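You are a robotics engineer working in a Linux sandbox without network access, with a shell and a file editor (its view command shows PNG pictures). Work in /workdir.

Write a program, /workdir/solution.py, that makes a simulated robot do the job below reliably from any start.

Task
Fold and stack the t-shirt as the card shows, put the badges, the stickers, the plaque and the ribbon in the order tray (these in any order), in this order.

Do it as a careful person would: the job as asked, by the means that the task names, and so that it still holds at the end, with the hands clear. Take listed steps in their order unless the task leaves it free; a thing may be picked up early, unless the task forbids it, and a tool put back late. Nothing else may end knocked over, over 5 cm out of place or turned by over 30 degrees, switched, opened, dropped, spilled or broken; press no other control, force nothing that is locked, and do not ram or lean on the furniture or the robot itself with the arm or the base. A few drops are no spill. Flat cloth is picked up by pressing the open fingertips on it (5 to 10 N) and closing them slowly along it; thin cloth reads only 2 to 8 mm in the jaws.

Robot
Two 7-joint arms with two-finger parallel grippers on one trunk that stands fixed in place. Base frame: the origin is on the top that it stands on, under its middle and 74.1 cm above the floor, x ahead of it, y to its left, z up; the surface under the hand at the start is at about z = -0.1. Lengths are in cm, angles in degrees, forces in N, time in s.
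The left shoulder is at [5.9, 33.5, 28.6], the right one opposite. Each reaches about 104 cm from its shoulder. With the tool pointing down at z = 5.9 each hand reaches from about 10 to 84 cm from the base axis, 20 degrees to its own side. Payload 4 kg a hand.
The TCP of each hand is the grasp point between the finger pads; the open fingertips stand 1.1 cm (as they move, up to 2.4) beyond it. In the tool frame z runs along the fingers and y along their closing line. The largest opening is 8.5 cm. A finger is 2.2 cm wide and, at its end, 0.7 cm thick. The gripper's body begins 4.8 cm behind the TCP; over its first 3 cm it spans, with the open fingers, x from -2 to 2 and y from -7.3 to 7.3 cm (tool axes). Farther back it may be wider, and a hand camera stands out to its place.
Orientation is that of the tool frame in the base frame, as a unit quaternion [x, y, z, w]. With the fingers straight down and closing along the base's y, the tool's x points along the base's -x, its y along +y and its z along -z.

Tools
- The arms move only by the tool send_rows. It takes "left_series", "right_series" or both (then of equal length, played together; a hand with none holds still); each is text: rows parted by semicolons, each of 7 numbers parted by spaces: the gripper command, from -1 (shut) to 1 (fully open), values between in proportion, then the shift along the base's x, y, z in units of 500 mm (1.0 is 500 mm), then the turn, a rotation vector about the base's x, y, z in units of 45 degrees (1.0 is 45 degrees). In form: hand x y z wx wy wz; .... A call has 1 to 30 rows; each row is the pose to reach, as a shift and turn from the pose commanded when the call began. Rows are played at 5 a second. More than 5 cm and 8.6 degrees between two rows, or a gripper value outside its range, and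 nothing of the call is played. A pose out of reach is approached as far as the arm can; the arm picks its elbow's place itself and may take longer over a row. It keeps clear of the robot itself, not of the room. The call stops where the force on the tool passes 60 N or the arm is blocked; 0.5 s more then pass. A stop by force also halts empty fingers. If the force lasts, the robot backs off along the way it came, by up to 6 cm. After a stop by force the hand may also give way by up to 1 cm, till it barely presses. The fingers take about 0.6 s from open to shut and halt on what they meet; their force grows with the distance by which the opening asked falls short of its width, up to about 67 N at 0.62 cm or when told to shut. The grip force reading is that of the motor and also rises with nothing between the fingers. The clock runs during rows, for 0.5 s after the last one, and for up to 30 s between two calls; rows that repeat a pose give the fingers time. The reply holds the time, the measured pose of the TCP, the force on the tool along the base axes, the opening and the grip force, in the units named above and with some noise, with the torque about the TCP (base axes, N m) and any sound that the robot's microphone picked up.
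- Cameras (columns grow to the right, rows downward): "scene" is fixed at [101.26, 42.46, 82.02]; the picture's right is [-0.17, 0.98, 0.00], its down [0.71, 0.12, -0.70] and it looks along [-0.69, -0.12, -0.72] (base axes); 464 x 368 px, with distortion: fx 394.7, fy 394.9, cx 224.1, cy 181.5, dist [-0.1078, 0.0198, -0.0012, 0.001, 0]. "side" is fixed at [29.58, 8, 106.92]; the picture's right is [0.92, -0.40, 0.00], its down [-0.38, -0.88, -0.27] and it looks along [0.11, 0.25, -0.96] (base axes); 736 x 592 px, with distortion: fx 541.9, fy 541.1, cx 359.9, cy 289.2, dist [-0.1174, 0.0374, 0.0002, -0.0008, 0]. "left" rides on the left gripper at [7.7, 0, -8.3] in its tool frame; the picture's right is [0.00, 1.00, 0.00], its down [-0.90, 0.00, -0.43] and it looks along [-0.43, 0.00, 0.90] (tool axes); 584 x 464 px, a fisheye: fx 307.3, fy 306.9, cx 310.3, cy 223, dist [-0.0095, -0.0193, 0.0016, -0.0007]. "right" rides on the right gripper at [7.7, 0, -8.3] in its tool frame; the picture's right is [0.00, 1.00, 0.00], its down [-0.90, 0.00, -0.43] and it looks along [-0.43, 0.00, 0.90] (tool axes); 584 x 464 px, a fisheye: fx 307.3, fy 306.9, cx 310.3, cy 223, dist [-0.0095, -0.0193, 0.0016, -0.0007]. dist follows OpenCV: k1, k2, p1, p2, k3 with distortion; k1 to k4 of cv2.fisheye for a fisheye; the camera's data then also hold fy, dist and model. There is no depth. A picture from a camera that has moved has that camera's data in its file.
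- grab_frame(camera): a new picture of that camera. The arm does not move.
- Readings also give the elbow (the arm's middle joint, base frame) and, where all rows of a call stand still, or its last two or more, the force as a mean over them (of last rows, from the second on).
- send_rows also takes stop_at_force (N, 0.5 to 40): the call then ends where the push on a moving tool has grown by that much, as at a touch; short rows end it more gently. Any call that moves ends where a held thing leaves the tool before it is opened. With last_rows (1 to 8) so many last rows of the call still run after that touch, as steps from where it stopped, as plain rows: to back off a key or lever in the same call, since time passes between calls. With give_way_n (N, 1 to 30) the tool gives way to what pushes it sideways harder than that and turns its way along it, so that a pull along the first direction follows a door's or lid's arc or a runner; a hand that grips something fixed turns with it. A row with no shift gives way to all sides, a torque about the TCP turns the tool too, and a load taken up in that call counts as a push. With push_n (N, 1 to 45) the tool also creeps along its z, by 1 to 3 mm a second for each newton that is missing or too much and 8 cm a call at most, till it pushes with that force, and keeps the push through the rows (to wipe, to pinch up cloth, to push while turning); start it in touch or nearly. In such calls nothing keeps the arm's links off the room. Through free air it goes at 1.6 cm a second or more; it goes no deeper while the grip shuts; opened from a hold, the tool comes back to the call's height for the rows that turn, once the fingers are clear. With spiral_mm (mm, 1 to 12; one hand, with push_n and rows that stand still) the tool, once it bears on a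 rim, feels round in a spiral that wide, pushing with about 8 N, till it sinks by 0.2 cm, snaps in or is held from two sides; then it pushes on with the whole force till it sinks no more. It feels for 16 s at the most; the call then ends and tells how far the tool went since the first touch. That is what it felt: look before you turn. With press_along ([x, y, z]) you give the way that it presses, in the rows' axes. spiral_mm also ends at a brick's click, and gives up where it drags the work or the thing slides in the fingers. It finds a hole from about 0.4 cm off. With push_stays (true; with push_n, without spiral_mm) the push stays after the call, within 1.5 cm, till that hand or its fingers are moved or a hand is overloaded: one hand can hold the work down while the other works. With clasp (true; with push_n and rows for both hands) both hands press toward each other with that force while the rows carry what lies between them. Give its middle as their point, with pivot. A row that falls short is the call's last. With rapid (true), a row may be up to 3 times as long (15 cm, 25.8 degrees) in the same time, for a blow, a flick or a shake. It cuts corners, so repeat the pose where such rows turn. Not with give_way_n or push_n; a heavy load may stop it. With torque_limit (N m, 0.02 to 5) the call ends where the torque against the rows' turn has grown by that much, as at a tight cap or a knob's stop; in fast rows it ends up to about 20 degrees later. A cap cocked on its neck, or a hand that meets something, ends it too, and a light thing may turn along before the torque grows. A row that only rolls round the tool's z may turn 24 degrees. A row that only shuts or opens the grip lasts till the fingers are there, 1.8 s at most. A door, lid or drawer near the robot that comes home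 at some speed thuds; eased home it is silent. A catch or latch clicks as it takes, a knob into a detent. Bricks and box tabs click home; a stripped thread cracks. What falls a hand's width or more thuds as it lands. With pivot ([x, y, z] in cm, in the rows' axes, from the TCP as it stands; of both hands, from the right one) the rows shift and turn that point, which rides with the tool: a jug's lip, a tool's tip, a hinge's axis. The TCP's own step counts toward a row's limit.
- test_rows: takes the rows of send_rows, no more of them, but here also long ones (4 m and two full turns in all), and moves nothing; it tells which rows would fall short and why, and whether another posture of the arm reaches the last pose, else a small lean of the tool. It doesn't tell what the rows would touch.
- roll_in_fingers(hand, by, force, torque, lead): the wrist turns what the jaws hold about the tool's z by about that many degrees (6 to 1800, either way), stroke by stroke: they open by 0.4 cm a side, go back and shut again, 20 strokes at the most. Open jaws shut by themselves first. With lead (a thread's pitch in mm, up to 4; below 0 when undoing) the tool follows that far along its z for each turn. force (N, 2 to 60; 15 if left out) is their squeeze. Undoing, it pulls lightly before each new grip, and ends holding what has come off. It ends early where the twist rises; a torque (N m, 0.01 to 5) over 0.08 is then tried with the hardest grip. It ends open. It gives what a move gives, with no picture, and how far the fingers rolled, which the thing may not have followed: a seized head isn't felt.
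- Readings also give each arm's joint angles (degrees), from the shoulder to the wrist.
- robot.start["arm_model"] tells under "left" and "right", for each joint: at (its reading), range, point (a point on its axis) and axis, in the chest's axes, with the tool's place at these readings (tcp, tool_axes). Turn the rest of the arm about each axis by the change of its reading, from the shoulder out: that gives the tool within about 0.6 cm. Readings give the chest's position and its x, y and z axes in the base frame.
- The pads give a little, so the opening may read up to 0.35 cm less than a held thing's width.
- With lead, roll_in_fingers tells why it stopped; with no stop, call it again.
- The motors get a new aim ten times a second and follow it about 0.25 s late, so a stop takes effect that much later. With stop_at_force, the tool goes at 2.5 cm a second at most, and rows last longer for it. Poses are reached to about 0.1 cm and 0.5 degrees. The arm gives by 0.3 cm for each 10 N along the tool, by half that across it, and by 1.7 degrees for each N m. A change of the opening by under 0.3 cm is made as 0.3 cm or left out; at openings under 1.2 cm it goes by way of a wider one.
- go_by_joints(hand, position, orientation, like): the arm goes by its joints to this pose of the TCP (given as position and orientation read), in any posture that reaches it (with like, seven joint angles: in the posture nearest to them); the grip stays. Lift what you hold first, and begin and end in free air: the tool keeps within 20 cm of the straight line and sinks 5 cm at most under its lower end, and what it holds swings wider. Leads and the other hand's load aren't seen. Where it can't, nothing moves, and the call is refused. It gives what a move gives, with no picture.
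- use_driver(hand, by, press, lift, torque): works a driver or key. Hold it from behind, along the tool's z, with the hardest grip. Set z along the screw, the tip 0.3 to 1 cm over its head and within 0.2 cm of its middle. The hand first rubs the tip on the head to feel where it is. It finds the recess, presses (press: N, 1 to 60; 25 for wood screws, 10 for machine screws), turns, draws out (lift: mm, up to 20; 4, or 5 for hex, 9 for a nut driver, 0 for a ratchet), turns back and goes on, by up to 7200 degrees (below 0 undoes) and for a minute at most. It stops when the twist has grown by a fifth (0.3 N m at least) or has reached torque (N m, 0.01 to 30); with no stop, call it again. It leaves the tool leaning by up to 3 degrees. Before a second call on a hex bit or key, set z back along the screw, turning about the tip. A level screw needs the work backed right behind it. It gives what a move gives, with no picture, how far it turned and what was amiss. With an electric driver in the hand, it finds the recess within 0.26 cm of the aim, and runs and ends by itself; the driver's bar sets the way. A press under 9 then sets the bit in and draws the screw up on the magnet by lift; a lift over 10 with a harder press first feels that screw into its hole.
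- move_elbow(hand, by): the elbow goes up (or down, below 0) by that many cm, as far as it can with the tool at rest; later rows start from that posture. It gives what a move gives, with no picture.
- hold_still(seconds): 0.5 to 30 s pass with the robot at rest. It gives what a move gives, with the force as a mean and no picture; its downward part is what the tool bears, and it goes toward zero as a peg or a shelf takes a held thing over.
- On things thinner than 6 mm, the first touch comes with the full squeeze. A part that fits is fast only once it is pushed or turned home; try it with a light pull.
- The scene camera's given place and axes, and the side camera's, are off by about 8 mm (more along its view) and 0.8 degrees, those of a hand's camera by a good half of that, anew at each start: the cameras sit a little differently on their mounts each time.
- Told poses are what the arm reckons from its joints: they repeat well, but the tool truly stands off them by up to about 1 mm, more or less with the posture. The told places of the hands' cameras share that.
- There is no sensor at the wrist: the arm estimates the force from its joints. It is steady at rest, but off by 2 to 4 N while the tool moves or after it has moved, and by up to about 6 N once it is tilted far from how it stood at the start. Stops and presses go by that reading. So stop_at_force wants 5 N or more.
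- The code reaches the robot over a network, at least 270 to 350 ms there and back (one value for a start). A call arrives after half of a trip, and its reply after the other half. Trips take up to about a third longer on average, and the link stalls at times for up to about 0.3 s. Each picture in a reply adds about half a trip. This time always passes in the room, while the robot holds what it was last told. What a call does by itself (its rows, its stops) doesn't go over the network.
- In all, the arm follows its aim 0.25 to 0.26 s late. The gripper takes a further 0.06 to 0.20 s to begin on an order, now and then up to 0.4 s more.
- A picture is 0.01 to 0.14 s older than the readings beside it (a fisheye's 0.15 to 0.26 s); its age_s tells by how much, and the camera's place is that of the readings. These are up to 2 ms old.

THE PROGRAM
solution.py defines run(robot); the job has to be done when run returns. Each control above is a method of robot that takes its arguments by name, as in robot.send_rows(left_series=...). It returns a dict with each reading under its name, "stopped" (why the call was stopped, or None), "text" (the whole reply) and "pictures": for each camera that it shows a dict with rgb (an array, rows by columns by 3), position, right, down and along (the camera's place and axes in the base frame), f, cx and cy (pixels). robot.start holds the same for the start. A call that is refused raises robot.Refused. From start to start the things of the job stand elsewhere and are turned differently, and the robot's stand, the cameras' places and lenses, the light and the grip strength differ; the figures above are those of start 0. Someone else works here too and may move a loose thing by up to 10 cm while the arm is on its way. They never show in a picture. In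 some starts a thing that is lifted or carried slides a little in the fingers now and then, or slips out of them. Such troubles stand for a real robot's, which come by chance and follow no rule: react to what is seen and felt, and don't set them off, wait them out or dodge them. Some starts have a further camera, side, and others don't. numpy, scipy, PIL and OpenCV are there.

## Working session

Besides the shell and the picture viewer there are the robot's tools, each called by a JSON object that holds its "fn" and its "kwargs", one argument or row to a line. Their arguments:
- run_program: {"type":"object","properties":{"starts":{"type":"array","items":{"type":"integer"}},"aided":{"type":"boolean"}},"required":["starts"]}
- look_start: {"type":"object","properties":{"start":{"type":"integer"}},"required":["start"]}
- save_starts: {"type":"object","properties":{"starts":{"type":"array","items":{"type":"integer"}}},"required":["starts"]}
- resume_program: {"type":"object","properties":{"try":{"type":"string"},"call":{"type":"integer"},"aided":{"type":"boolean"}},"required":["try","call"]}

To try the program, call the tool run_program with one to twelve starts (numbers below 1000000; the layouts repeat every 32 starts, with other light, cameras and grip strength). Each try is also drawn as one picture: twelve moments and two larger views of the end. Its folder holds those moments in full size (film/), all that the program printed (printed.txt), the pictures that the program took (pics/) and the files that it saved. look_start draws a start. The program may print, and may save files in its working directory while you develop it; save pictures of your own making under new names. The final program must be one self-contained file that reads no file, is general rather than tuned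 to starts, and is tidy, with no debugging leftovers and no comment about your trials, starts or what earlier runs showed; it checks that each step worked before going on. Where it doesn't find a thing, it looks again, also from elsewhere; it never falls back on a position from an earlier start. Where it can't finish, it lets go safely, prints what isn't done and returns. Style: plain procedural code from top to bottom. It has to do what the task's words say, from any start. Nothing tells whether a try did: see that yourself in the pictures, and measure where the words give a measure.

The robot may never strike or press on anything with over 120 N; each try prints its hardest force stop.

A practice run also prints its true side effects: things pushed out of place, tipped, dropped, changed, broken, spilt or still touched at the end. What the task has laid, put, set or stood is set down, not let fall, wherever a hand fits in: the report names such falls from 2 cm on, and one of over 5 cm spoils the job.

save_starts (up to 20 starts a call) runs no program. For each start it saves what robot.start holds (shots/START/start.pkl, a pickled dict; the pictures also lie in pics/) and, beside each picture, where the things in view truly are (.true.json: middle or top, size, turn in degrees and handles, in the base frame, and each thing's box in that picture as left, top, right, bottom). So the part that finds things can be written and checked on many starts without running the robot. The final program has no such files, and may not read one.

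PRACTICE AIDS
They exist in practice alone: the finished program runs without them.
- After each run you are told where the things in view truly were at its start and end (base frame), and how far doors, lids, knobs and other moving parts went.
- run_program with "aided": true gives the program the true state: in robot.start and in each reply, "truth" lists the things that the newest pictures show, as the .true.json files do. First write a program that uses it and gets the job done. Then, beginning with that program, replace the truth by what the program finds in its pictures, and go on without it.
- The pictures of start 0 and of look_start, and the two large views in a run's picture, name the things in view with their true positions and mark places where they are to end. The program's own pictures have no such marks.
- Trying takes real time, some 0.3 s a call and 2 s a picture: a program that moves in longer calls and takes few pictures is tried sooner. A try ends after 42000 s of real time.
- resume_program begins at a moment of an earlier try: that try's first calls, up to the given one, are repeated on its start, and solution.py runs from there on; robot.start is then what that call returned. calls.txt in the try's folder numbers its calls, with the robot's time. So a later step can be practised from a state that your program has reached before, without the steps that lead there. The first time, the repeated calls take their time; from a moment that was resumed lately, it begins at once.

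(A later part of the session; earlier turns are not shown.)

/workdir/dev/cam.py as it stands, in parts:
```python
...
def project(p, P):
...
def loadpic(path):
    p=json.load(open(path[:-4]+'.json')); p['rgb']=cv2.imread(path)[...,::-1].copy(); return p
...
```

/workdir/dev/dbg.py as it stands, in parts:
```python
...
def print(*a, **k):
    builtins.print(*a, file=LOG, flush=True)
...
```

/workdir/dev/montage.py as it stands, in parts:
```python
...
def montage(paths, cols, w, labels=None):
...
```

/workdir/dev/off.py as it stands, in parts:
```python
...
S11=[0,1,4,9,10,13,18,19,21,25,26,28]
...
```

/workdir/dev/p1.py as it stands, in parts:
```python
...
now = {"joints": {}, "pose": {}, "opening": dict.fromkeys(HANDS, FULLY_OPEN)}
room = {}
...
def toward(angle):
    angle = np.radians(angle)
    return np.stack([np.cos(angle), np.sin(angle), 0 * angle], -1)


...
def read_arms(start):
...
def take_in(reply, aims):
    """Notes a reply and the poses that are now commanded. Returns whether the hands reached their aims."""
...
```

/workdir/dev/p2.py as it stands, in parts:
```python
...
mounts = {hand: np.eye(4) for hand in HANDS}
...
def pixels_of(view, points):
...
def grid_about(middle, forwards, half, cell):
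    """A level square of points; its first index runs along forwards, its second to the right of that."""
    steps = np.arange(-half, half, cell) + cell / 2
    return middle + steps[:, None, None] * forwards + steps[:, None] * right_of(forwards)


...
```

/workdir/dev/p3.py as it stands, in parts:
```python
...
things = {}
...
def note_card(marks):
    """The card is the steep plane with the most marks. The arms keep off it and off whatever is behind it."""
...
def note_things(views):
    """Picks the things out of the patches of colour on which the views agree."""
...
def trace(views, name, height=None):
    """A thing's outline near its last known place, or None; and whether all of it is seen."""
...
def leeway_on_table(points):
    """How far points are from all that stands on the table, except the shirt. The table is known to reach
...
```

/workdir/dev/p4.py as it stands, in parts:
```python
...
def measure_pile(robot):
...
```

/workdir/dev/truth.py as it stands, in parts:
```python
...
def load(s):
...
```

```bash
cd /workdir/dev; cp /tmp/C.pkl /workdir/data/C.pkl; cat t10.py t11.py truth.py montage.py t4.py fake.py dry.py; cat ../runs/013_start11/log.txt | cut -c1-260; tail -30 ../runs/013_start11/calls.txt | cut -c1-250; ls ../shots
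```

```text
exec(open('off.py').read())
C=pickle.load(open('/tmp/C.pkl','rb')); ims=[]; L=[]
for s in map(int,sys.argv[2:]):
    V,T,P,M,z=C[s]; d=load(s)[0]; room.clear(); read_arms(d); now['pose']={}; take_in(d,{}); mounts.update(M); things.clear(); t0=time.time()
    note_card(P); note_things(V['survey']); room['table']=z
    print(s,len(things),'%.1fs'%(time.time()-t0),*['%.1f'%np.linalg.norm((box_of(things[n])[0]-T[n]['centre'])[:2]) for n in ITEMS])
    def look_at(robot,name,above,height=None):
        vs=V.get('pile',V['survey']); things[name]=trace(vs,name)[0]; return vs
    heap=things['shirt']=trace(V['survey'],'shirt')[0]
    pile=measure_pile(None); length,width=2*pile['length'],pile['width']
    g=grid_about(np.array([30,0,0]),toward(0),75,.3); im=np.uint8(np.clip(leeway_on_table(g)*20+60,0,160)*(leeway_on_table(g)>0))[::-1]; im=cv2.cvtColor(im,8)
    pt=lambda p:(int((75-p[1])/.3),int((105-p[0])/.3))
    def draw(h,f,R,c):
        for a,b,w in R: cv2.polylines(im,[np.array([pt(h+f*x+right_of(f)*y) for x,y in((a,w),(b,w),(b,-w),(a,-w))])],1,c,1)
    try:
        hem,forwards=folding_place(pile); draw(hem,forwards,[(0,39,16),(39,44,8),(27,35,22)],(0,255,0))
        apart=np.linalg.norm(heap[:,None]-heap,axis=-1)
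        tips=sorted(heap[list(np.unravel_index(apart.argmax(),apart.shape))],key=lambda tip:tip@right_of(room['back'])); cv2.arrowedLine(im,pt(tips[0]),pt(tips[1]),(0,0,255),2)
        at,way=best_place([(1,32,.87*width),(26,32,1.15*width)],lambda at,way:[shake_out_tracks(tips,at,way),hem_lift_tracks(hem_corners_at(at+3*way,way,1.7*width),way,hem,forwards,length)])
        draw(at,way,[(1,32,16),(26,32,21)],(0,255,255))
    except Trouble as e: print(e)
    print('   %.0fs'%(time.time()-t0)); ims.append(im[90:420]); L.append(s)
cv2.imwrite(sys.argv[1],montage(ims,3,450,L))
exec(open('off.py').read())
def best_place(rectangles, strokes_at):
    cells = grid_about(on_table(35 * toward(0)), toward(0), 80, 1)
    leeway = leeway_on_table(cells)
    middles = cells[leeway > 12]
    shape = np.concatenate([np.mgrid[a:b:12j, -half:half:13j].reshape(2, -1).T for a, b, half in rectangles])
    for a in np.arange(0,360,15):
        forwards=toward(heading(room["back"]) + a)
        hems = middles - 22 * forwards
        covered = hems[:, None] + shape @ [forwards, right_of(forwards)] - cells[0, 0]
        least = ndimage.map_coordinates(leeway, [covered[..., 0], -covered[..., 1]], order=1, cval=-9).min(1)
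        costs = 0.5 * np.maximum(4.5 - least, 0) ** 2 + np.linalg.norm(middles - 40 * toward(0), axis=1) / 30
        k=costs.argmin()
        if least[k]>0: print('  ',a,middles[k,:2],'%.1f'%least[k],np.array([plan(t)['cost'] for t in strokes_at(hems[k],forwards)]).round().astype(int))
for s in map(int,sys.argv[1:]):
    V,T,pile=scene(s); print(s,heading(room['back']).round()); folding_place(pile)
import json,glob,pickle,numpy as np
def load(s):
    d=pickle.load(open(f'/workdir/shots/{s}/start.pkl','rb'))
    T={}
    for f in glob.glob(f'/workdir/shots/{s}/pics/*.true.json'):
        for t in json.load(open(f))['things']:
            k=t['name']
            if 'centre' in t:
                if k.startswith('folded'): k='pileT' if t['centre'][2]>1.9 else 'pileB'
                T[k]=t
            else: T[k+'_top']=t
    return d,T
S=[s for s in range(32) if s not in (17,22)]
import sys, cv2, numpy as np
def montage(paths, cols, w, labels=None):
    ims=[]
    for i,p in enumerate(paths):
        im=cv2.imread(p) if isinstance(p,str) else p
        if im is None: im=np.zeros((int(w*.8),w,3),np.uint8)
        im=cv2.resize(im,(w,int(im.shape[0]*w/im.shape[1])),interpolation=cv2.INTER_AREA)
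        cv2.putText(im,str(labels[i] if labels else i),(5,18),0,.6,(0,255,255),2)
        ims.append(im)
    h=max(i.shape[0] for i in ims)
    ims=[np.pad(i,((0,h-i.shape[0]),(0,0),(0,0))) for i in ims]
    while len(ims)%cols: ims.append(np.zeros_like(ims[0]))
    return np.vstack([np.hstack(ims[r:r+cols]) for r in range(0,len(ims),cols)])
if __name__=='__main__':
    out=sys.argv[1]; cols=int(sys.argv[2]); w=int(sys.argv[3]); ps=sys.argv[4:]
    cv2.imwrite(out,montage(ps,cols,w,[p.split('/')[-1][:-4] for p in ps]))
exec(open('off.py').read())
ims=[];C={}
COL=np.array([[0,0,255],[0,128,255],[0,255,255],[0,200,0],[255,100,0],[255,0,200]])
for s in S11:
    V,T=load11(s); t=time.time(); P=calibrate(V['survey']); print(s,len(P),'%.1fs'%(time.time()-t))
    C[s]=(V,T,P,dict(mounts),room['table'])
    g=grid_about(np.array([30,0,1.5]),toward(0),90,.5)
    sh=shares(V['survey'],g,HUES)
    im=np.clip(np.einsum('kij,kc->ijc',sh,COL),0,255).astype('uint8')[::-1].copy()
    for p in P[P[:,2]>5]: cv2.circle(im,(int((90-p[1])*2),int((120-p[0])*2)),1,(255,255,255),-1)
    ims.append(im[40:290])
pickle.dump(C,open('/tmp/C.pkl','wb'))
cv2.imwrite('a.png',montage(ims,4,430,S11))
import sys, numpy as np
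from truth import load
from scipy.spatial.transform import Rotation as R
class Fake:
    """Kinematic stand-in with min-norm IK."""
    class Refused(Exception): pass
    def __init__(s, n, g, truth=None):
        d, T = load(n); s.start = d; s.r = dict(d); d['truth'] = list(T.values()); s.truth = truth; s.n = 0; s.g = g; s.worst = 0
    def set(s, h, q):
        M = s.g['forward'](h, q)[0]
        s.r[h + '_joint angles'] = q.tolist(); s.r[h + '_position'] = M[:3, 3] - 2.4 * M[:3, 2]; s.r[h + '_orientation'] = R.from_matrix(M[:3, :3]).as_quat()
    def ik(s, h, q, p, rot):
        lo, hi = s.g['arms'][h]['range']
        for i in range(12):
            M = s.g['forward'](h, q + .01 * np.eye(8, 7, -1))[0]
            e = np.c_[(p - M[:, :3, 3] + 2.4 * M[:, :3, 2]) / 100, (rot * R.from_matrix(M[:, :3, :3]).inv()).as_rotvec()]
            if np.abs(e[0]).max() < 2e-4: return q, True
            J = (e[0] - e[1:]).T / np.radians(.01)
            q = np.clip(q + np.degrees(J.T @ np.linalg.solve(J @ J.T + 1e-4 * np.eye(6), e[0])), lo, hi)
        return q, np.abs(e[0]).max() < 3e-3
    def send_rows(s, **k):
        s.r = dict(s.r, stopped=None); Q2 = {}
        for h in ('left', 'right'):
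            q = np.array(s.r[h + '_joint angles']); Q2[h] = q[None]
            if h + '_series' in k:
                a = np.array([r.split() for r in k[h + '_series'].split(';')], float); assert len(a) <= 30
                P = np.r_[np.zeros((1, 3)), a[:, 1:4] * 50]; Q = R.from_rotvec(np.r_[np.zeros((1, 3)), a[:, 4:] * 45], degrees=True)
                assert np.linalg.norm(np.diff(P, axis=0), axis=1).max() < 5, 'step'
                assert np.degrees((Q[1:] * Q[:-1].inv()).magnitude()).max() < 8.6, 'turn'
                p0, r0 = np.array(s.r[h + '_position']), R.from_quat(s.r[h + '_orientation']); qs = []; ok = True
                for i in range(1, len(P)):
                    if 'stop_at_force' in k and (p0 + P[i])[2] < 2.4: ok = False; s.r['stopped'] = 'touch'
                    if ok: q, ok = s.ik(h, q, p0 + P[i], Q[i] * r0)
                    qs.append(q)
                s.set(h, q); Q2[h] = np.array(qs)
                s.r[h + '_width'] = max(.4, round((a[-1, 0] + 1) * 4.25, 2))
        l, r = np.broadcast_arrays(Q2['left'], Q2['right'])
        s.worst = max(s.worst, s.g['tightness']('left', l, r).max(), s.g['tightness']('right', r, l).max())
        s.r['time'] = round(s.r['time'] + len(a) * .2 + .8, 1)
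        return s.r
    def go_by_joints(s, hand, position, orientation, like):
        s.r = dict(s.r, stopped=None); s.r['time'] = round(s.r['time'] + .9 + np.abs(np.array(like) - s.r[hand + '_joint angles']).max() / 40, 1); s.set(hand, np.array(like)); return s.r
    def grab_frame(s, camera):
        return dict(s.start, truth=s.truth(s) if s.truth else s.start['truth'])
import runpy,sys,time
sys.path.insert(0,'/workdir/dev')
from fake import *
g=runpy.run_path('/workdir/solution.py'); f=Fake(int(sys.argv[1]),g)
g['run'](f); print(sys.argv[1],'worst %.2f'%f.worst,open('log.txt').read().splitlines()[-1][:100])
[28s t=29.1] surveyed l: [30.  -6.1 36. ] Fz-0.2 w8.5 r: [ 30.  -44.1  36. ] Fz-0.2 w8.5 
touch left [35.16, 6.43, -0.040000000000000036] [0.0, 0.0] 0.0 stopped in row 16 (left hand): the force on the tool changed by as much as was asked; the commanded pose now lies on the row's line, as far along as the tool got
table -0.040000000000000036 [[0.0, 2.8], [0.0, 3.0], [0.0, 1.9], [0.0, 2.6], [0.0, 2.8]]
PROBE trunk (np.float64(-2.3), [12, 1]) [ 8.9 -0.   2. ] None [0.3, -0.8, -1.5] oint angles: [-1.7, -15.8, 8.3, 106.8, 11.8, 79.7, 106.1] right_elbow: [-5.41, -33.19, 69.1] left joints allow a turn about the tool's z of: [0.0, 0.0] chest position: [-0.0, 0.0, 
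PROBE trunk side (np.float64(-2.8), [18, 1]) [6.6 0.8 2. ] None [0.3, 2.3, -0.6] nt angles: [-1.7, -15.8, 8.3, 106.8, 11.8, 79.7, 106.1] right_elbow: [-5.41, -33.19, 69.1] left joints allow a turn about the tool's z of: [0.0, -10.0] chest position: [-0.0, 0.0,
PROBE column (np.float64(-0.3), [18, 26]) [14.8 26.3  2. ] None [-0.3, 0.8, -1.4] arm can: row 12 (row 12: the arm would meet the other arm; short by 0.4 cm and 0.0 degrees) right joints allow a turn about the tool's z of: [0.0, 0.0] chest position: [-0.0, 0.0
PROBE hands (np.float64(-2.8), [17, 54]) [35. 22.  2.] stopped in row 16 (left hand): the force on the tool changed by as much as was asked (hand on the other arm); the commanded pose now lies on the row's line, as far along as the tool got [-2.0, 1.0, -1.4]  
PROBE hands2 (np.float64(1.2), [11, 47]) [35.  20.6  1.9] stopped in row 18 (left hand): the force on the tool changed by as much as was asked (hand on the other arm); the commanded pose now lies on the row's line, as far along as the tool got [-0.7, -0.5, -1.
PROBE column2 (np.float64(0.7), [16, 29]) [15.6 25.5  2. ] None [0.0, 0.3, -0.9]  can: row 11 (row 11: the arm would meet the robot's body; short by 0.9 cm and 0.0 degrees) right joints allow a turn about the tool's z of: [0.0, 0.0] chest position: [-0.0, 0.0,
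PROBE trunk high (np.float64(-1.4), [18, 7]) [ 2.1  0.6 20. ] None [1.2, -0.3, -1.2] oint angles: [12.6, 22.2, -0.6, 91.7, 0.3, 66.4, 119.6] right_elbow: [21.62, -30.09, 67.6] left joints allow a turn about the tool's z of: [0.0, -10.0] chest position: [-0.0, 
badges right cost 2.7 [ 31.3 -39.1  -0. ] [7.3 4.9 4.9 7.1 0.8] [ 46.4 -50.1  -0. ]
   fill badges 700 1.00
Trying again: the fingers missed the badges
badges right cost 2.7 [ 31.3 -39.2  -0. ] [7.3 4.9 4.9 7.1 0.4] [ 46.3 -50.   -0. ]
   fill badges 706 1.00
Trying again: the fingers missed the badges
badges right cost 2.6 [ 31.3 -39.3  -0. ] [7.3 4.9 4.9 7.1 0.3] [ 46.3 -50.1  -0. ]
   fill badges 706 1.00
Trying again: the fingers missed the badges
badges right cost 2.7 [ 31.2 -39.3  -0. ] [7.3 5.  5.  7.2 0.2] [ 46.3 -50.1  -0. ]
   fill badges 709 1.00
Trying again: the fingers missed the badges
badges right cost 2.6 [ 31.3 -39.3  -0. ] [7.3 4.9 4.9 7.1 0. ] [ 46.4 -50.1  -0. ]
   fill badges 701 1.00
Trying again: the fingers missed the badges
badges right cost 2.7 [ 31.3 -39.4  -0. ] [ 7.3  4.9  4.9  7.1 -0.2] [ 46.4 -50.   -0. ]
   fill badges 698 1.00
Trying again: the fingers missed the badges
badges right cost 2.6 [ 31.3 -39.3  -0. ] [7.3 4.9 4.9 7.1 0.3] [ 46.4 -50.1  -0. ]
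   fill badges 701 1.00
Trying again: the fingers missed the badges
badges right cost 2.6 [ 31.3 -39.4  -0. ] [7.3 4.9 4.9 7.1 0.6] [ 46.3 -50.   -0. ]
   fill badges 709 1.00
Trying again: the fingers missed the badges
badges right cost 2.5 [ 31.3 -39.5  -0. ] [7.3 4.9 4.9 7.1 0.5] [ 46.3 -50.1  -0. ]
   fill badges 707 1.00
Trying again: the fingers missed the badges
badges right cost 2.5 [ 31.3 -39.6  -0. ] [ 7.3  4.9  4.9  7.1 -0.2] [ 46.4 -50.   -0. ]
   fill badges 707 1.00
Trying again: the fingers missed the badges
badges right cost 2.4 [ 31.3 -39.7  -0. ] [ 7.3  4.9  4.9  7.1 -0.2] [ 46.4 -50.1  -0. ]
   fill badges 705 1.00
Trying again: the fingers missed the badges
badges right cost 2.4 [ 31.3 -39.7  -0. ] [ 7.3  4.9  4.9  7.1 -0.4] [ 46.3 -50.   -0. ]
   fill badges 710 1.00
Trying again: the fingers missed the badges
[621s t=796.1] TROUBLE not all things would go into the tray l: [17.  5. 38.] Fz-2.5 w8.5 r: [ 31.4 -39.8  15.9] Fz0.3 w8.5 
374 745.1 s grab_frame
375 748.5 s send_rows
376 748.8 s grab_frame
377 752.1 s send_rows
378 752.4 s grab_frame
379 755.6 s go_by_joints
380 755.9 s grab_frame
381 758.9 s send_rows
382 759.2 s grab_frame
383 764.2 s go_by_joints
384 765.6 s send_rows
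385 765.9 s grab_frame
386 767.7 s send_rows
387 770.5 s send_rows
388 771.9 s send_rows
389 773.6 s send_rows
390 774.9 s send_rows
391 776.1 s send_rows
392 777.5 s send_rows
393 779.3 s send_rows
394 782.1 s send_rows
395 783.5 s send_rows
396 785.4 s go_by_joints
397 785.7 s grab_frame
398 788.9 s send_rows
399 789.2 s grab_frame
400 792.6 s send_rows
401 792.9 s grab_frame
402 796.1 s send_rows
403 796.4 s grab_frame
0
1
10
11
12
13
14
15
16
18
19
2
20
21
23
24
25
26
27
28
29
3
30
31
4
5
6
7
8
9
```

View /workdir/start0/pics/000_side.png

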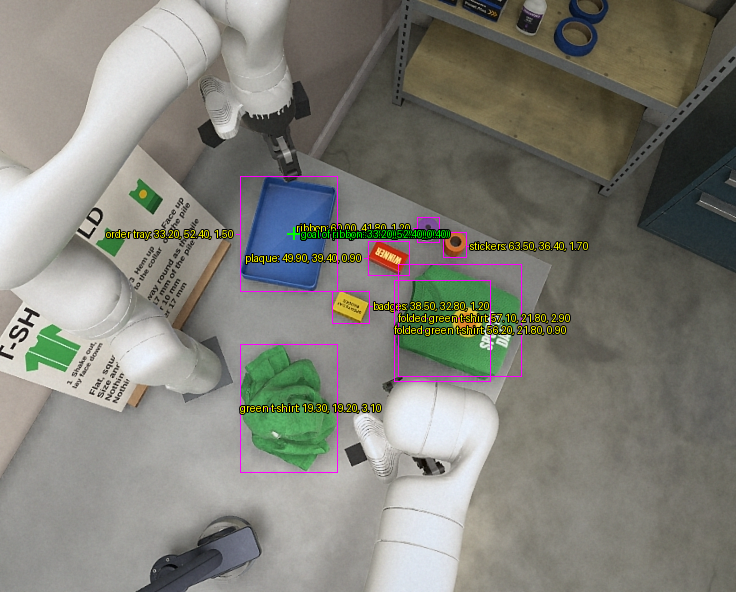

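```bash
cd /workdir/dev; cat > t17.py <<'E'
exec(open('off.py').read())
C=pickle.load(open('/workdir/data/C.pkl','rb')); ims=[]; L=[]; SC={}
for s in S11:
    V,T,P,M,z=C[s]; d=load(s)[0]; room.clear(); read_arms(d); now['pose']={}; take_in(d,{}); mounts.update(M); things.clear(); t0=time.time()
    note_card(P); note_things(V['survey']); room['table']=z
    def look_at(robot,name,above,rolls=None,height=None):
        vs=V.get('pile',V['survey']); things[name]=trace(vs,name)[0]; return vs
    heap=things['shirt']=trace(V['survey'],'shirt')[0]
    pile=measure_pile(None)
    SC[s]=(dict(things),dict(room),pile)
    g=grid_about(np.array([30,0,0]),toward(0),75,.3); im=np.uint8(np.clip(leeway_on_table(g)*20+60,0,160)*(leeway_on_table(g)>0))[::-1]; im=cv2.cvtColor(im,8)
    pt=lambda p:(int((75-p[1])/.3),int((105-p[0])/.3))
    for n,o in things.items(): cv2.polylines(im,[np.array([pt(p) for p in o])],1,(0,255,0) if n in('shirt','pile') else (255,128,0),1)
    cv2.arrowedLine(im,pt(pile['fold']),pt(pile['fold']+20*pile['forwards']),(0,0,255),2)
    cv2.polylines(im,[np.array([pt(p) for p in room['card'][:12]])],1,(255,255,255),2)
    ims.append(im[60:450]); L.append(s)
pickle.dump(SC,open('/workdir/data/SC.pkl','wb'))
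cv2.imwrite('a.png',montage(ims,4,420,L))
E
python3 t17.py; python3 montage.py b.png 4 440 ../shots/{0,1,4,9,10,11,13,18,19,21,26,28}/pics/000_scene.png; grep -n "gripper_force" -r ../runs/013_start11/*.txt | head -3; ls ../runs/013_start11 ../runs/013_start11/film
```

```text
../runs/013_start11:
calls.txt
film
film.png
log.txt
pics
printed.txt
solution.py

../runs/013_start11/film:
00_0s.png
01_42s.png
02_67s.png
03_107s.png
04_155s.png
05_188s.png
06_268s.png
07_334s.png
08_468s.png
09_644s.png
10_718s.png
11_797s.png
```

View /workdir/dev/a.png

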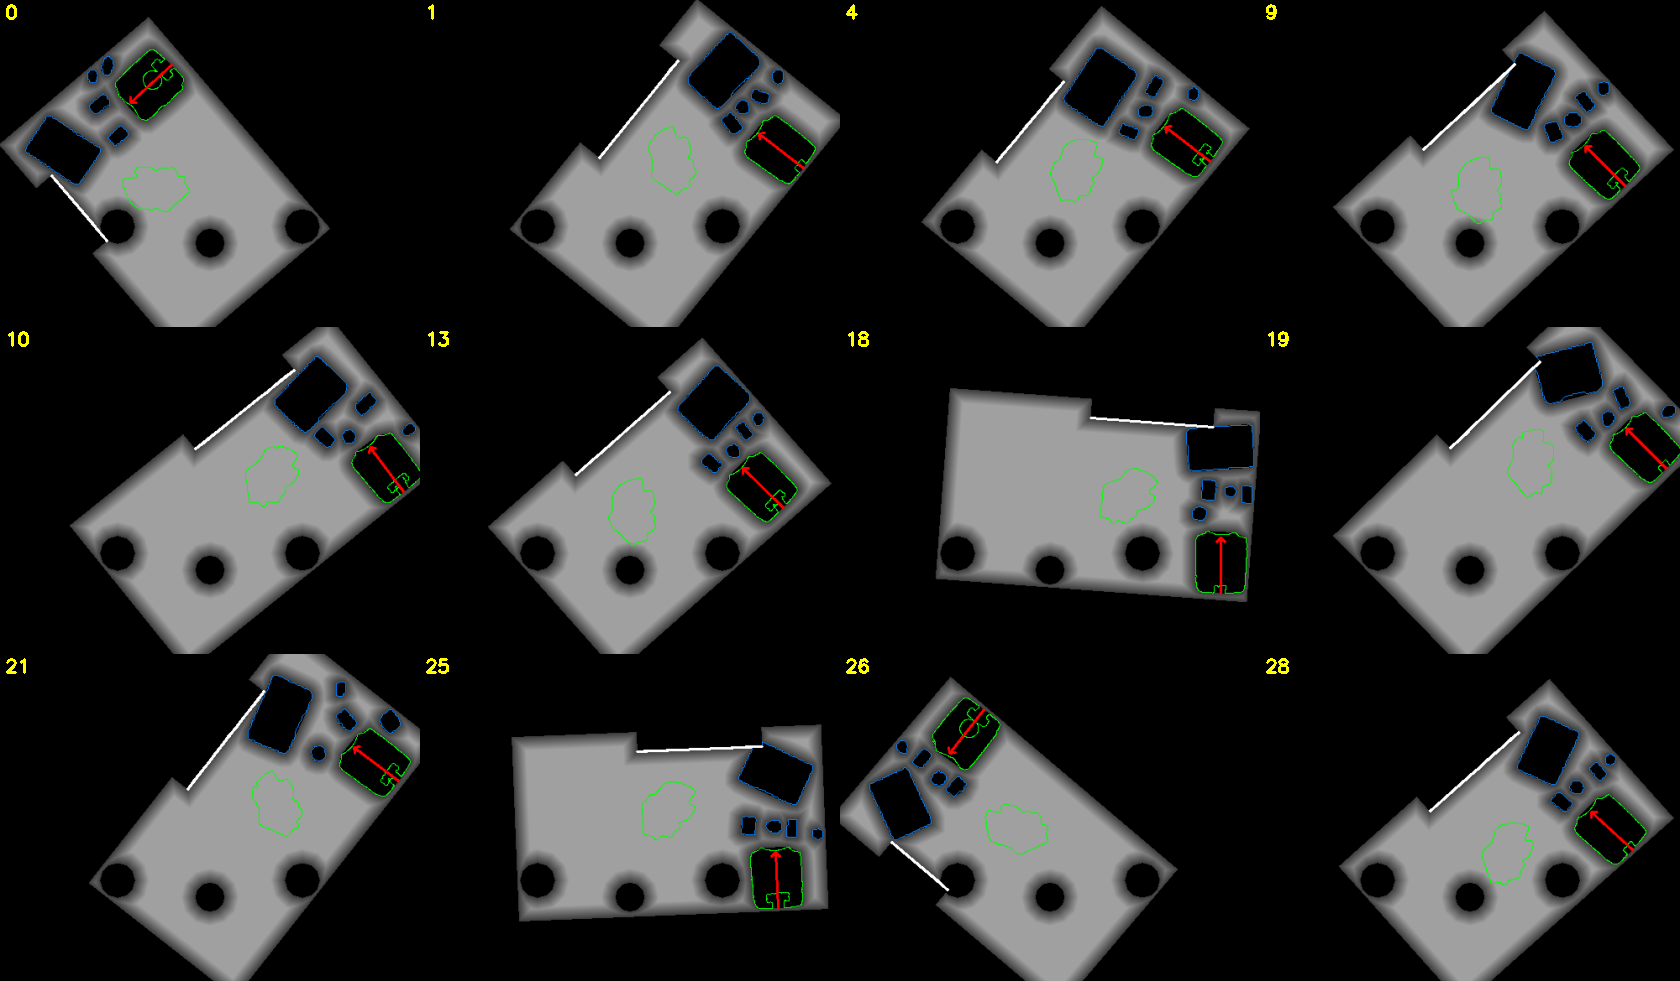

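View /workdir/dev/b.png

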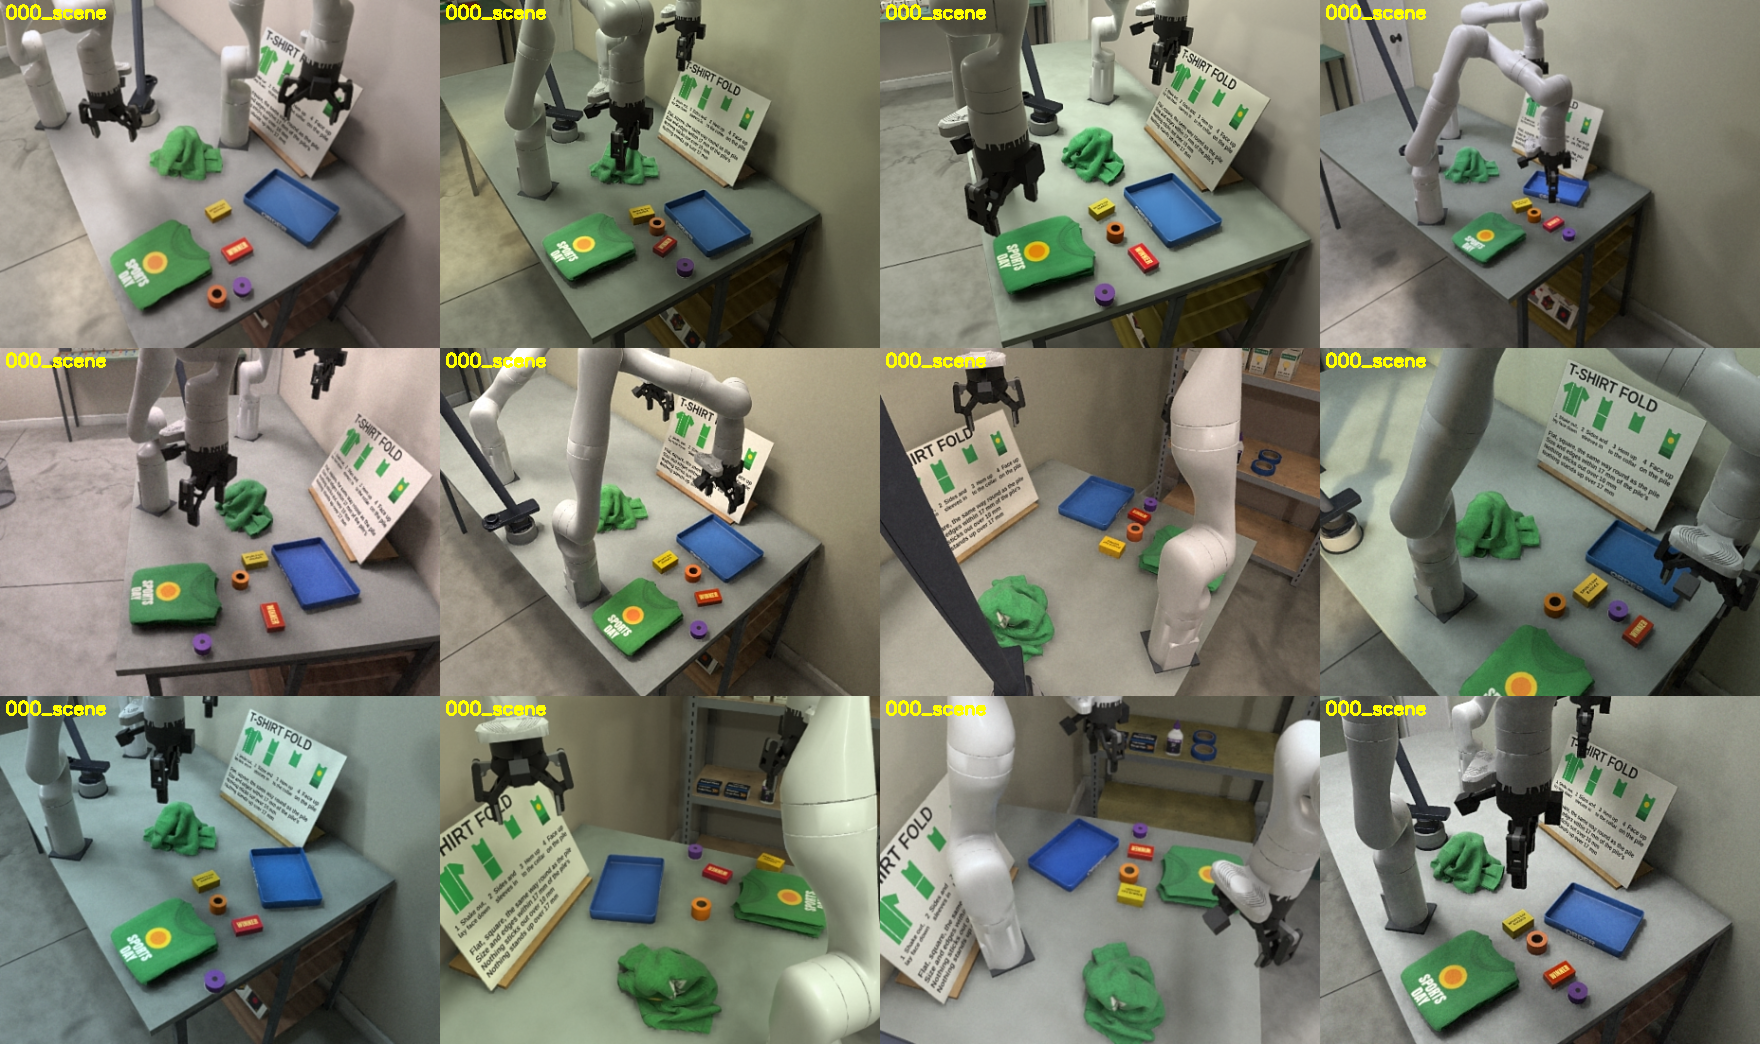

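```bash
cd /workdir/dev; cat cam.py; python3 -c "
from truth import *
for s in (11,18,25,19,28):
    T=load(s)[1]; print(s,[(n,T[n].get('size')) for n in ('badges','plaque','stickers','ribbon')])
print(T['badges'])"; cat > t18.py <<'E'
exec(open('off.py').read())
C=pickle.load(open('/workdir/data/C.pkl','rb')); ims=[]
for s in S11:
    V,T,P,M,z=C[s]; d=load(s)[0]; room.clear(); read_arms(d); mounts.update(M)
    for v in V['survey']:
        p=pixels_of(v,np.array([0,0,8.]))
        if 90<p[0]<490 and 90<p[1]<300 and len(ims)<10 and np.linalg.norm(v['told'][:3,3])<62:
            k=3; x0,y0=int(p[0])-60,int(p[1])-70; im=cv2.resize(v['rgb'][y0:y0+120,x0:x0+120,::-1],None,fx=k,fy=k)
            for b in room['obstacles']['robot'][:12]:
                q=pixels_of(v,b[:3]); cv2.circle(im,(int((q[0]-x0)*k),int((q[1]-y0)*k)),int(k*307*b[3]/np.linalg.norm(b[:3]-v['told'][:3,3])),(0,255,255),1)
            ims.append(im); print(len(ims)-1,v['told'][:3,3]); break
cv2.imwrite('a.png',montage(ims,5,360))
E
python3 t18.py; ls ../runs/013_start11/pics | grep -E "side|scene" | grep png
```

```text
import numpy as np, cv2, json
def project(p, P):
    P=np.asarray(P,float); d=P-np.asarray(p['position'])
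    x=d@np.asarray(p['right']); y=d@np.asarray(p['down']); z=d@np.asarray(p['along'])
    k=p['dist']
    if p['model']=='fisheye':
        r=np.hypot(x,y); th=np.arctan2(r,z); t2=th*th
        s=th*(1+t2*(k[0]+t2*(k[1]+t2*(k[2]+t2*k[3]))))/np.maximum(r,1e-9)
        u=x*s; v=y*s; ok=th<1.15
    else:
        zz=np.maximum(z,1e-6); a=x/zz; b=y/zz; r2=a*a+b*b
        g=1+r2*(k[0]+r2*(k[1]+r2*k[4]))
        u=a*g+2*k[2]*a*b+k[3]*(r2+2*a*a); v=b*g+k[2]*(r2+2*b*b)+2*k[3]*a*b; ok=(z>1)&(r2<1.2)
    u=p['f']*u+p['cx']; v=p['fy']*v+p['cy']
    return np.where(ok,u,-1e4),np.where(ok,v,-1e4)
def ortho(p,x0,x1,y0,y1,res,z=0):
    # image: up = +x, left = +y
    xs=np.arange(x1,x0,-res); ys=np.arange(y1,y0,-res)
    X,Y=np.meshgrid(xs,ys,indexing='ij')
    u,v=project(p,np.stack([X,Y,np.full_like(X,z)],-1))
    return cv2.remap(p['rgb'],u.astype(np.float32),v.astype(np.float32),cv2.INTER_LINEAR)
def loadpic(path):
    p=json.load(open(path[:-4]+'.json')); p['rgb']=cv2.imread(path)[...,::-1].copy(); return p
def grid(im,x0,x1,y0,y1,res,step=10):
    im=np.ascontiguousarray(im)
    for x in range(int(np.ceil(x0/step))*step,int(x1)+1,step):
        r=int((x1-x)/res); cv2.putText(im,str(x),(0,r),0,.35,(255,255,0),1)
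        for y in range(int(np.ceil(y0/step))*step,int(y1)+1,step):
            c=int((y1-y)/res); cv2.circle(im,(c,r),1,(255,255,0),-1)
    for y in range(int(np.ceil(y0/step))*step,int(y1)+1,step):
        c=int((y1-y)/res); cv2.putText(im,str(y),(c-8,im.shape[0]-3),0,.35,(255,255,0),1)
    return im
11 [('badges', [6.8, 4.4, 2.8]), ('plaque', [7.3, 4.3, 1.9]), ('stickers', [4.8, 4.6, 3.0]), ('ribbon', [4.8, 4.8, 2.7])]
18 [('badges', [6.9, 4.5, 2.7]), ('plaque', [6.3, 3.7, 2.1]), ('stickers', [4.7, 4.4, 3.0]), ('ribbon', [4.2, 4.2, 2.5])]
25 [('badges', [6.5, 4.2, 2.9]), ('plaque', [7.0, 4.1, 2.1]), ('stickers', [4.6, 4.4, 3.5]), ('ribbon', [4.3, 4.3, 2.6])]
19 [('badges', [6.6, 4.2, 2.7]), ('plaque', [7.0, 4.1, 2.1]), ('stickers', [4.4, 4.1, 3.2]), ('ribbon', [4.5, 4.5, 2.5])]
28 [('badges', [6.6, 4.3, 3.0]), ('plaque', [6.3, 3.7, 2.1]), ('stickers', [4.8, 4.6, 3.1]), ('ribbon', [4.2, 4.2, 2.5])]
{'name': 'badges', 'centre': [34.0, -32.7, 0.6], 'size': [6.6, 4.3, 3.0], 'yaw': 49.0, 'tilt': 0, 'foot_top_z': [-0.9, 2.1], 'box': [114, 45, 175, 105]}
0 [31.6 -3.6 47.8]
1 [31.6 -0.2 47.9]
2 [31.6 -3.9 47.8]
3 [31.6 -3.5 47.8]
000_scene.png
000_side.png
033_side.png
034_scene.png
041_side.png
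042_scene.png
051_side.png
052_scene.png
062_side.png
063_scene.png
072_side.png
073_scene.png
080_side.png
081_scene.png
088_side.png
089_scene.png
```

View /workdir/dev/a.png

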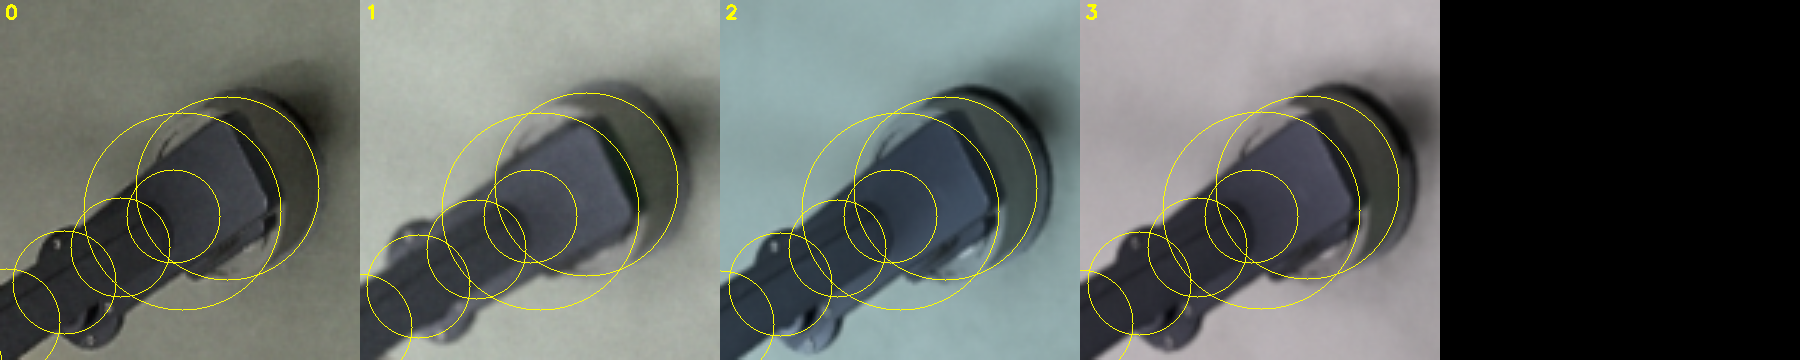

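```bash
cd /workdir/dev; ls ../data/009_start11 ../data/009_start11/pics | tr '\n' ' '; cat old/e6.py | cut -c1-220
```

```text
../data/009_start11: log.txt pics  ../data/009_start11/pics: 000_left.json 000_left.png 000_right.json 000_right.png 000_scene.json 000_scene.png 000_side.json 000_side.png 010_right.json 010_right.png 016_scene.json 016_scene.png 022_right.json 022_right.png 030_right.json 030_right.png 039_left.json 039_left.png 048_right.json 048_right.png 054_left.json 054_left.png O = np.zeros(3); CX, CY, CA = 38, 19, 126
def look(robot, c, tag, height=44):
    best = None
    for h in HANDS:
        for yaw in range(0, 360, 30):
            P = camera_poses(h, c - toward(yaw) * 2 + UP * height, c + toward(yaw) * 8, [yaw])
            cost = 10 * strain(h, P)[0][0] + np.linalg.norm((P[0] - now[h]) * [1, 1, 1, .4, .4, .4]) * .01
            if best is None or cost < best[0]: best = cost, h, P
    _, h, P = best
    travel(robot, {h: P[0], other(h): parking(other(h), P, c)}, FULLY_OPEN)
    return say(robot, tag, h)
def seat(pose):
    z = tool_axes(pose)[:, 0]
    return raised(pose, 1.0 * abs(z[2]))
def take(robot, plans, inward, w, lift=2.0, park=None):
    goals = {h: raised(p[0], 9) for h, p in plans.items()}
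    if len(plans) == 1:
        h = list(plans)[0]
        goals[other(h)] = parking(other(h), np.r_[plans[h], [goals[h]]], plans[h][:, :3].mean(0)) if park is None else park
    travel(robot, goals, w)
    ways = {}
    for h, p in plans.items():
        b = seat(p[0]); at = lambda s, dz: b + np.r_[-inward[h] * s * w / 2 + UP * dz, 0, 0, 0]
        dr = .5 * (w / 8) ** 2 if w > 5 else 0
        ways[h] = [(at(1, 1.3), w), (at(1, -.12 - dr), w), (at(1, -.15 - dr), w), (at(.72, -.15 - dr / 2), w * .72), (at(1.3 / w, -.12), 1.3), (at(0, -.09), 0), (at(0, -.05), 0), (at(0, 0), 0), (at(0, lift), 0)]
    move(robot, ways); show('taken')
    print('    elbows', [np.array(now['reply'][h + '_elbow']) - posture(h, now[h])[4][len(HAND_BALLS) + 3] for h in HANDS])
def let_go(robot, away, w=2.0):
    hs = list(away)
    at = lambda h, s, dz: now[h] + np.r_[away[h] * s + UP * dz, 0, 0, 0]
    move(robot, {h: [(at(h, .1, 0), w), (at(h, .5, 0), w), (at(h, 1, .1), w), (at(h, 3, 1.5), w), (at(h, 3, 11), w)] for h in hs}, pace=[4, 4, 4, 1.5, 4.5]); show('let go')
def arc(p0, p1, closing, lean, end=.7, high=.36):
    d = p1 - p0; L = np.linalg.norm(d)
    return [(p0, closing, O, True)] + [(p0 + d * s + UP * (end + L * high * z), closing, unit(d) * -lean * k, False) for s, z, k in [(.12, .55, 0), (.4, 1, .3), (.72, .8, .7), (.95, .25, 1), (1, 0, 1)]]
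def fold(robot, tracks, w, tag):
    if len(tracks) == 2: cost, plans, idx = plan_pair(tracks, 23)
    else:
        cost, plans = plan_single(tracks[0], 23); idx = {h: 0 for h in plans}
    print(tag, 'cost', round(cost, 1), idx)
    if cost > 12: raise Trouble('cost')
    inward = {h: unit((tracks[i][-1][0] - tracks[i][0][0]) * [1, 1, 0]) for h, i in idx.items()}
    take(robot, plans, inward, w, 1.0)
    move(robot, {h: [(seat(q), 0) for q in p[1:]] for h, p in plans.items()}, pace=3); show(tag + ' held')
    let_go(robot, inward)
def run(robot):
    try: run2(robot)
    except Trouble as e: show('TROUBLE ' + str(e))
def run2(robot):
    take_in(robot.start); now['opening'] = {h: FULLY_OPEN for h in HANDS}
    k = NUM // 32 % 12
    T = {t['name']: t for t in robot.start['truth'] if 'centre' in t}
    pile = max((t for t in robot.start['truth'] if t['name'].startswith('folded')), key=lambda t: t['centre'][2])
    z0 = room['table'] = T['badges']['foot_top_z'][0]
    room['card'] = (np.array([55.5, -19, 0]), unit([-1, -.08, 0]), 20); room['wall'] = (np.array([70, 0, 0]), np.array([-1, 0, 0]))
    flat = lambda p: np.array([p[0], p[1], z0])
    t = tee(robot.start); c = flat(t['centre']); A, B = flat(t['own_corners'][2]), flat(t['own_corners'][3])
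    def lay(starts, closings, hem, v, span, hang, drag, lean, TURN):
        side = np.cross(v, UP)
        tracks = []
        for p, cl, s in zip(starts, closings, (1, -1)):
            e = hem + side * s * span / 2
            tracks.append([(p, cl, O, True), (p + UP * 15, cl, O, False)] + [(e + v * x + UP * z, cl + TURN, v * lean * q, False) for x, z, q in [(hang * .3, hang + 6, 0), (-drag, hang + 4, 0), (-drag + 1, hang + .5, 0),
        return tracks
    ia, ib = unit(c - A), unit(c - B)
    tr = lay([B + ib * 2, A + ia * 2.5], [heading(ib), heading(ia)], np.array([45, 4, z0]), np.array([-1., 0, 0]), 36, 26.5, 3, 0, wrap(90 - heading(B - A)))
    cost, plans, idx = plan_pair(tr); print('lay1', cost, idx)
    if cost > 10: raise Trouble('cost')
    take(robot, plans, {h: (ib, ia)[i] for h, i in idx.items()}, 4)
    move(robot, {h: [(q, 0) for q in p[1:]] for h, p in plans.items()}, pace=4); show('laid')
    let_go(robot, {h: np.array([-.3, 0, 0]) for h in plans}, 3)
    t = look(robot, np.array([33, 4, z0]), 'lay1')
    H = sorted((flat(p) for p in t['own_corners'][:2]), key=lambda p: -p[1]); side = unit(H[0] - H[1]); v = np.cross(UP, side)
    e = 2.0; w = 3.0
    drag = [3, 6][k // 6]; C = np.array([CX, CY, z0]); V = toward(CA)
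    tr = lay([H[0] + v * e - side * 1.5, H[1] + v * e + side * 1.5], [heading(v)] * 2, C + V * 19, -V, 27, 38.5, drag, 15, wrap(heading(V) - heading(v)))
    tr = [tr[0][:2] + tr[1][2:], tr[1][:2] + tr[0][2:]]
    cost, plans, idx = plan_pair(tr); print('lay2', cost, idx)
    if cost > 10: raise Trouble('cost')
    take(robot, plans, {h: v for h in plans}, w)
    move(robot, {h: [(q, 0) for q in p[1:4]] for h, p in plans.items()}, pace=4.5); say(robot, 'hung')
    move(robot, {h: [(seat(q), 0) for q in p[4:]] for h, p in plans.items()}, pace=3.5); show('laid')
    let_go(robot, {h: -V * .5 for h in plans})
    t = look(robot, C, 'lay2')
    oc = [flat(p) for p in t['own_corners']]; hem = (oc[0] + oc[1]) / 2; v = V; u = np.cross(v, UP)
    L = (flat(t['neck']) - hem) @ v
    lean = [0, -30][k // 3 % 2]; e, w = [(2, 3), (1.4, 2.5)][k // 6]
    for s in (1, -1):
        hc = max(oc[:2], key=lambda p: s * p @ u); sl = max(oc[2:], key=lambda p: s * p @ u)
        tracks = []
        for p in (sl - s * u * (e + .5) - v * .3, hc - s * u * e + v * 1.6):
            tracks.append(arc(p, p - 2 * s * u * (s * (p - hem) @ u - 9.0), heading(u), lean))
        for group in [[tracks], [tracks[:1], tracks[1:]], [tracks[1:], tracks[:1]]][k % 3]:
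            fold(robot, group, w, 'side')
            t = look(robot, C, 'side', 40)
        oc = [flat(p) for p in t['own_corners']]
    if k % 4 == 3: fold(robot, [arc(hem + v * 2.2, hem + v * (L - 3), heading(v), lean, 1.3, .42)], 3.5, 'hem')
    else: fold(robot, [arc(hem + v * 2.2 + u * s * 7, hem + v * (L - 3) + u * s * 7, heading(v), lean, 1.3, .42) for s in (1, -1)], 3.5, 'hem')
    t = look(robot, C + v * 10, 'hem', 32)
    top = hem + v * ((flat(t['neck']) - hem) @ v)
    pc = np.array(pile['corners']); P = flat(pile['centre'])
    ends = sorted(pc, key=lambda p: p[0]); pv = unit(flat(ends[2] + ends[3] - ends[0] - ends[1]) * [1, 1, 0])
    e, w = [(3.5, 5), (5.5, 7.5)][k % 2]
    g = top - v * e; a = heading(v); b = heading(-pv)
    end = P + pv * (10 - e / 2 - .5)
    best = None
    for b2 in (a + (b - a) % 360, a + (b - a) % 360 - 360):
        st = [(g, a, O, True), (g - v * 6 + UP * 12, a, O, False), (g - v * 10 + UP * 26, a + (b2 - a) / 3, O, False), ((g + end) / 2 + UP * 26, a + (b2 - a) * 2 / 3, O, False), (end - pv * 18 + UP * 25, b2, -pv * 30, Fa
        cost, p, _ = plan_stroke('right', st)[0]
        if best is None or cost < best[0]: best = cost, p
    print('transfer', best)
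    if best[0] > 12: raise Trouble('cost')
    take(robot, {'right': best[1]}, {'right': -v}, w, park=np.array([35, 56, 30, 180, -25, 0.]))
    move(robot, {'right': [(q, 0) for q in best[1][1:3]]}, pace=4); say(robot, 'hung', 'left')
    move(robot, {'right': [(seat(q), 0) for q in best[1][3:]]}, pace=[4, 4, 3, 3, 3, 3]); say(robot, 'laid')
    let_go(robot, {'right': pv}, 3)
    look(robot, P, 'end', 32)
```

```bash
cd /workdir/dev; cat > t19.py <<'E'
from cam import *; from montage import montage
V=np.array([np.cos(np.radians(126)),np.sin(np.radians(126)),0]); U=np.cross(V,[0,0,1]); ims=[]
for f,c,v in [('010_right',[31,4,0],np.array([-1.,0,0]))]+[(f,[38,19,0],V) for f in ('022_right','030_right','039_left','048_right')]:
    p=loadpic(f'../data/009_start11/pics/{f}.png'); u=np.cross(v,[0,0,1]); s=np.arange(-28,28,.125)
    g=np.array(c)+[0,0,.4]-s[:,None,None]*v+s[:,None]*u; a,b=project(p,g)
    im=cv2.remap(p['rgb'],a.astype('f'),b.astype('f'),1)[...,::-1].copy()
    for i in range(-25,26,5):
        for j in range(-25,26,5): cv2.circle(im,(int((i+28)*8),int((j+28)*8)),1,(0,255,255),-1)
    ims.append(im)
cv2.imwrite('a.png',montage(ims,5,400))
E
python3 t19.py
```

```text
(no output)
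```

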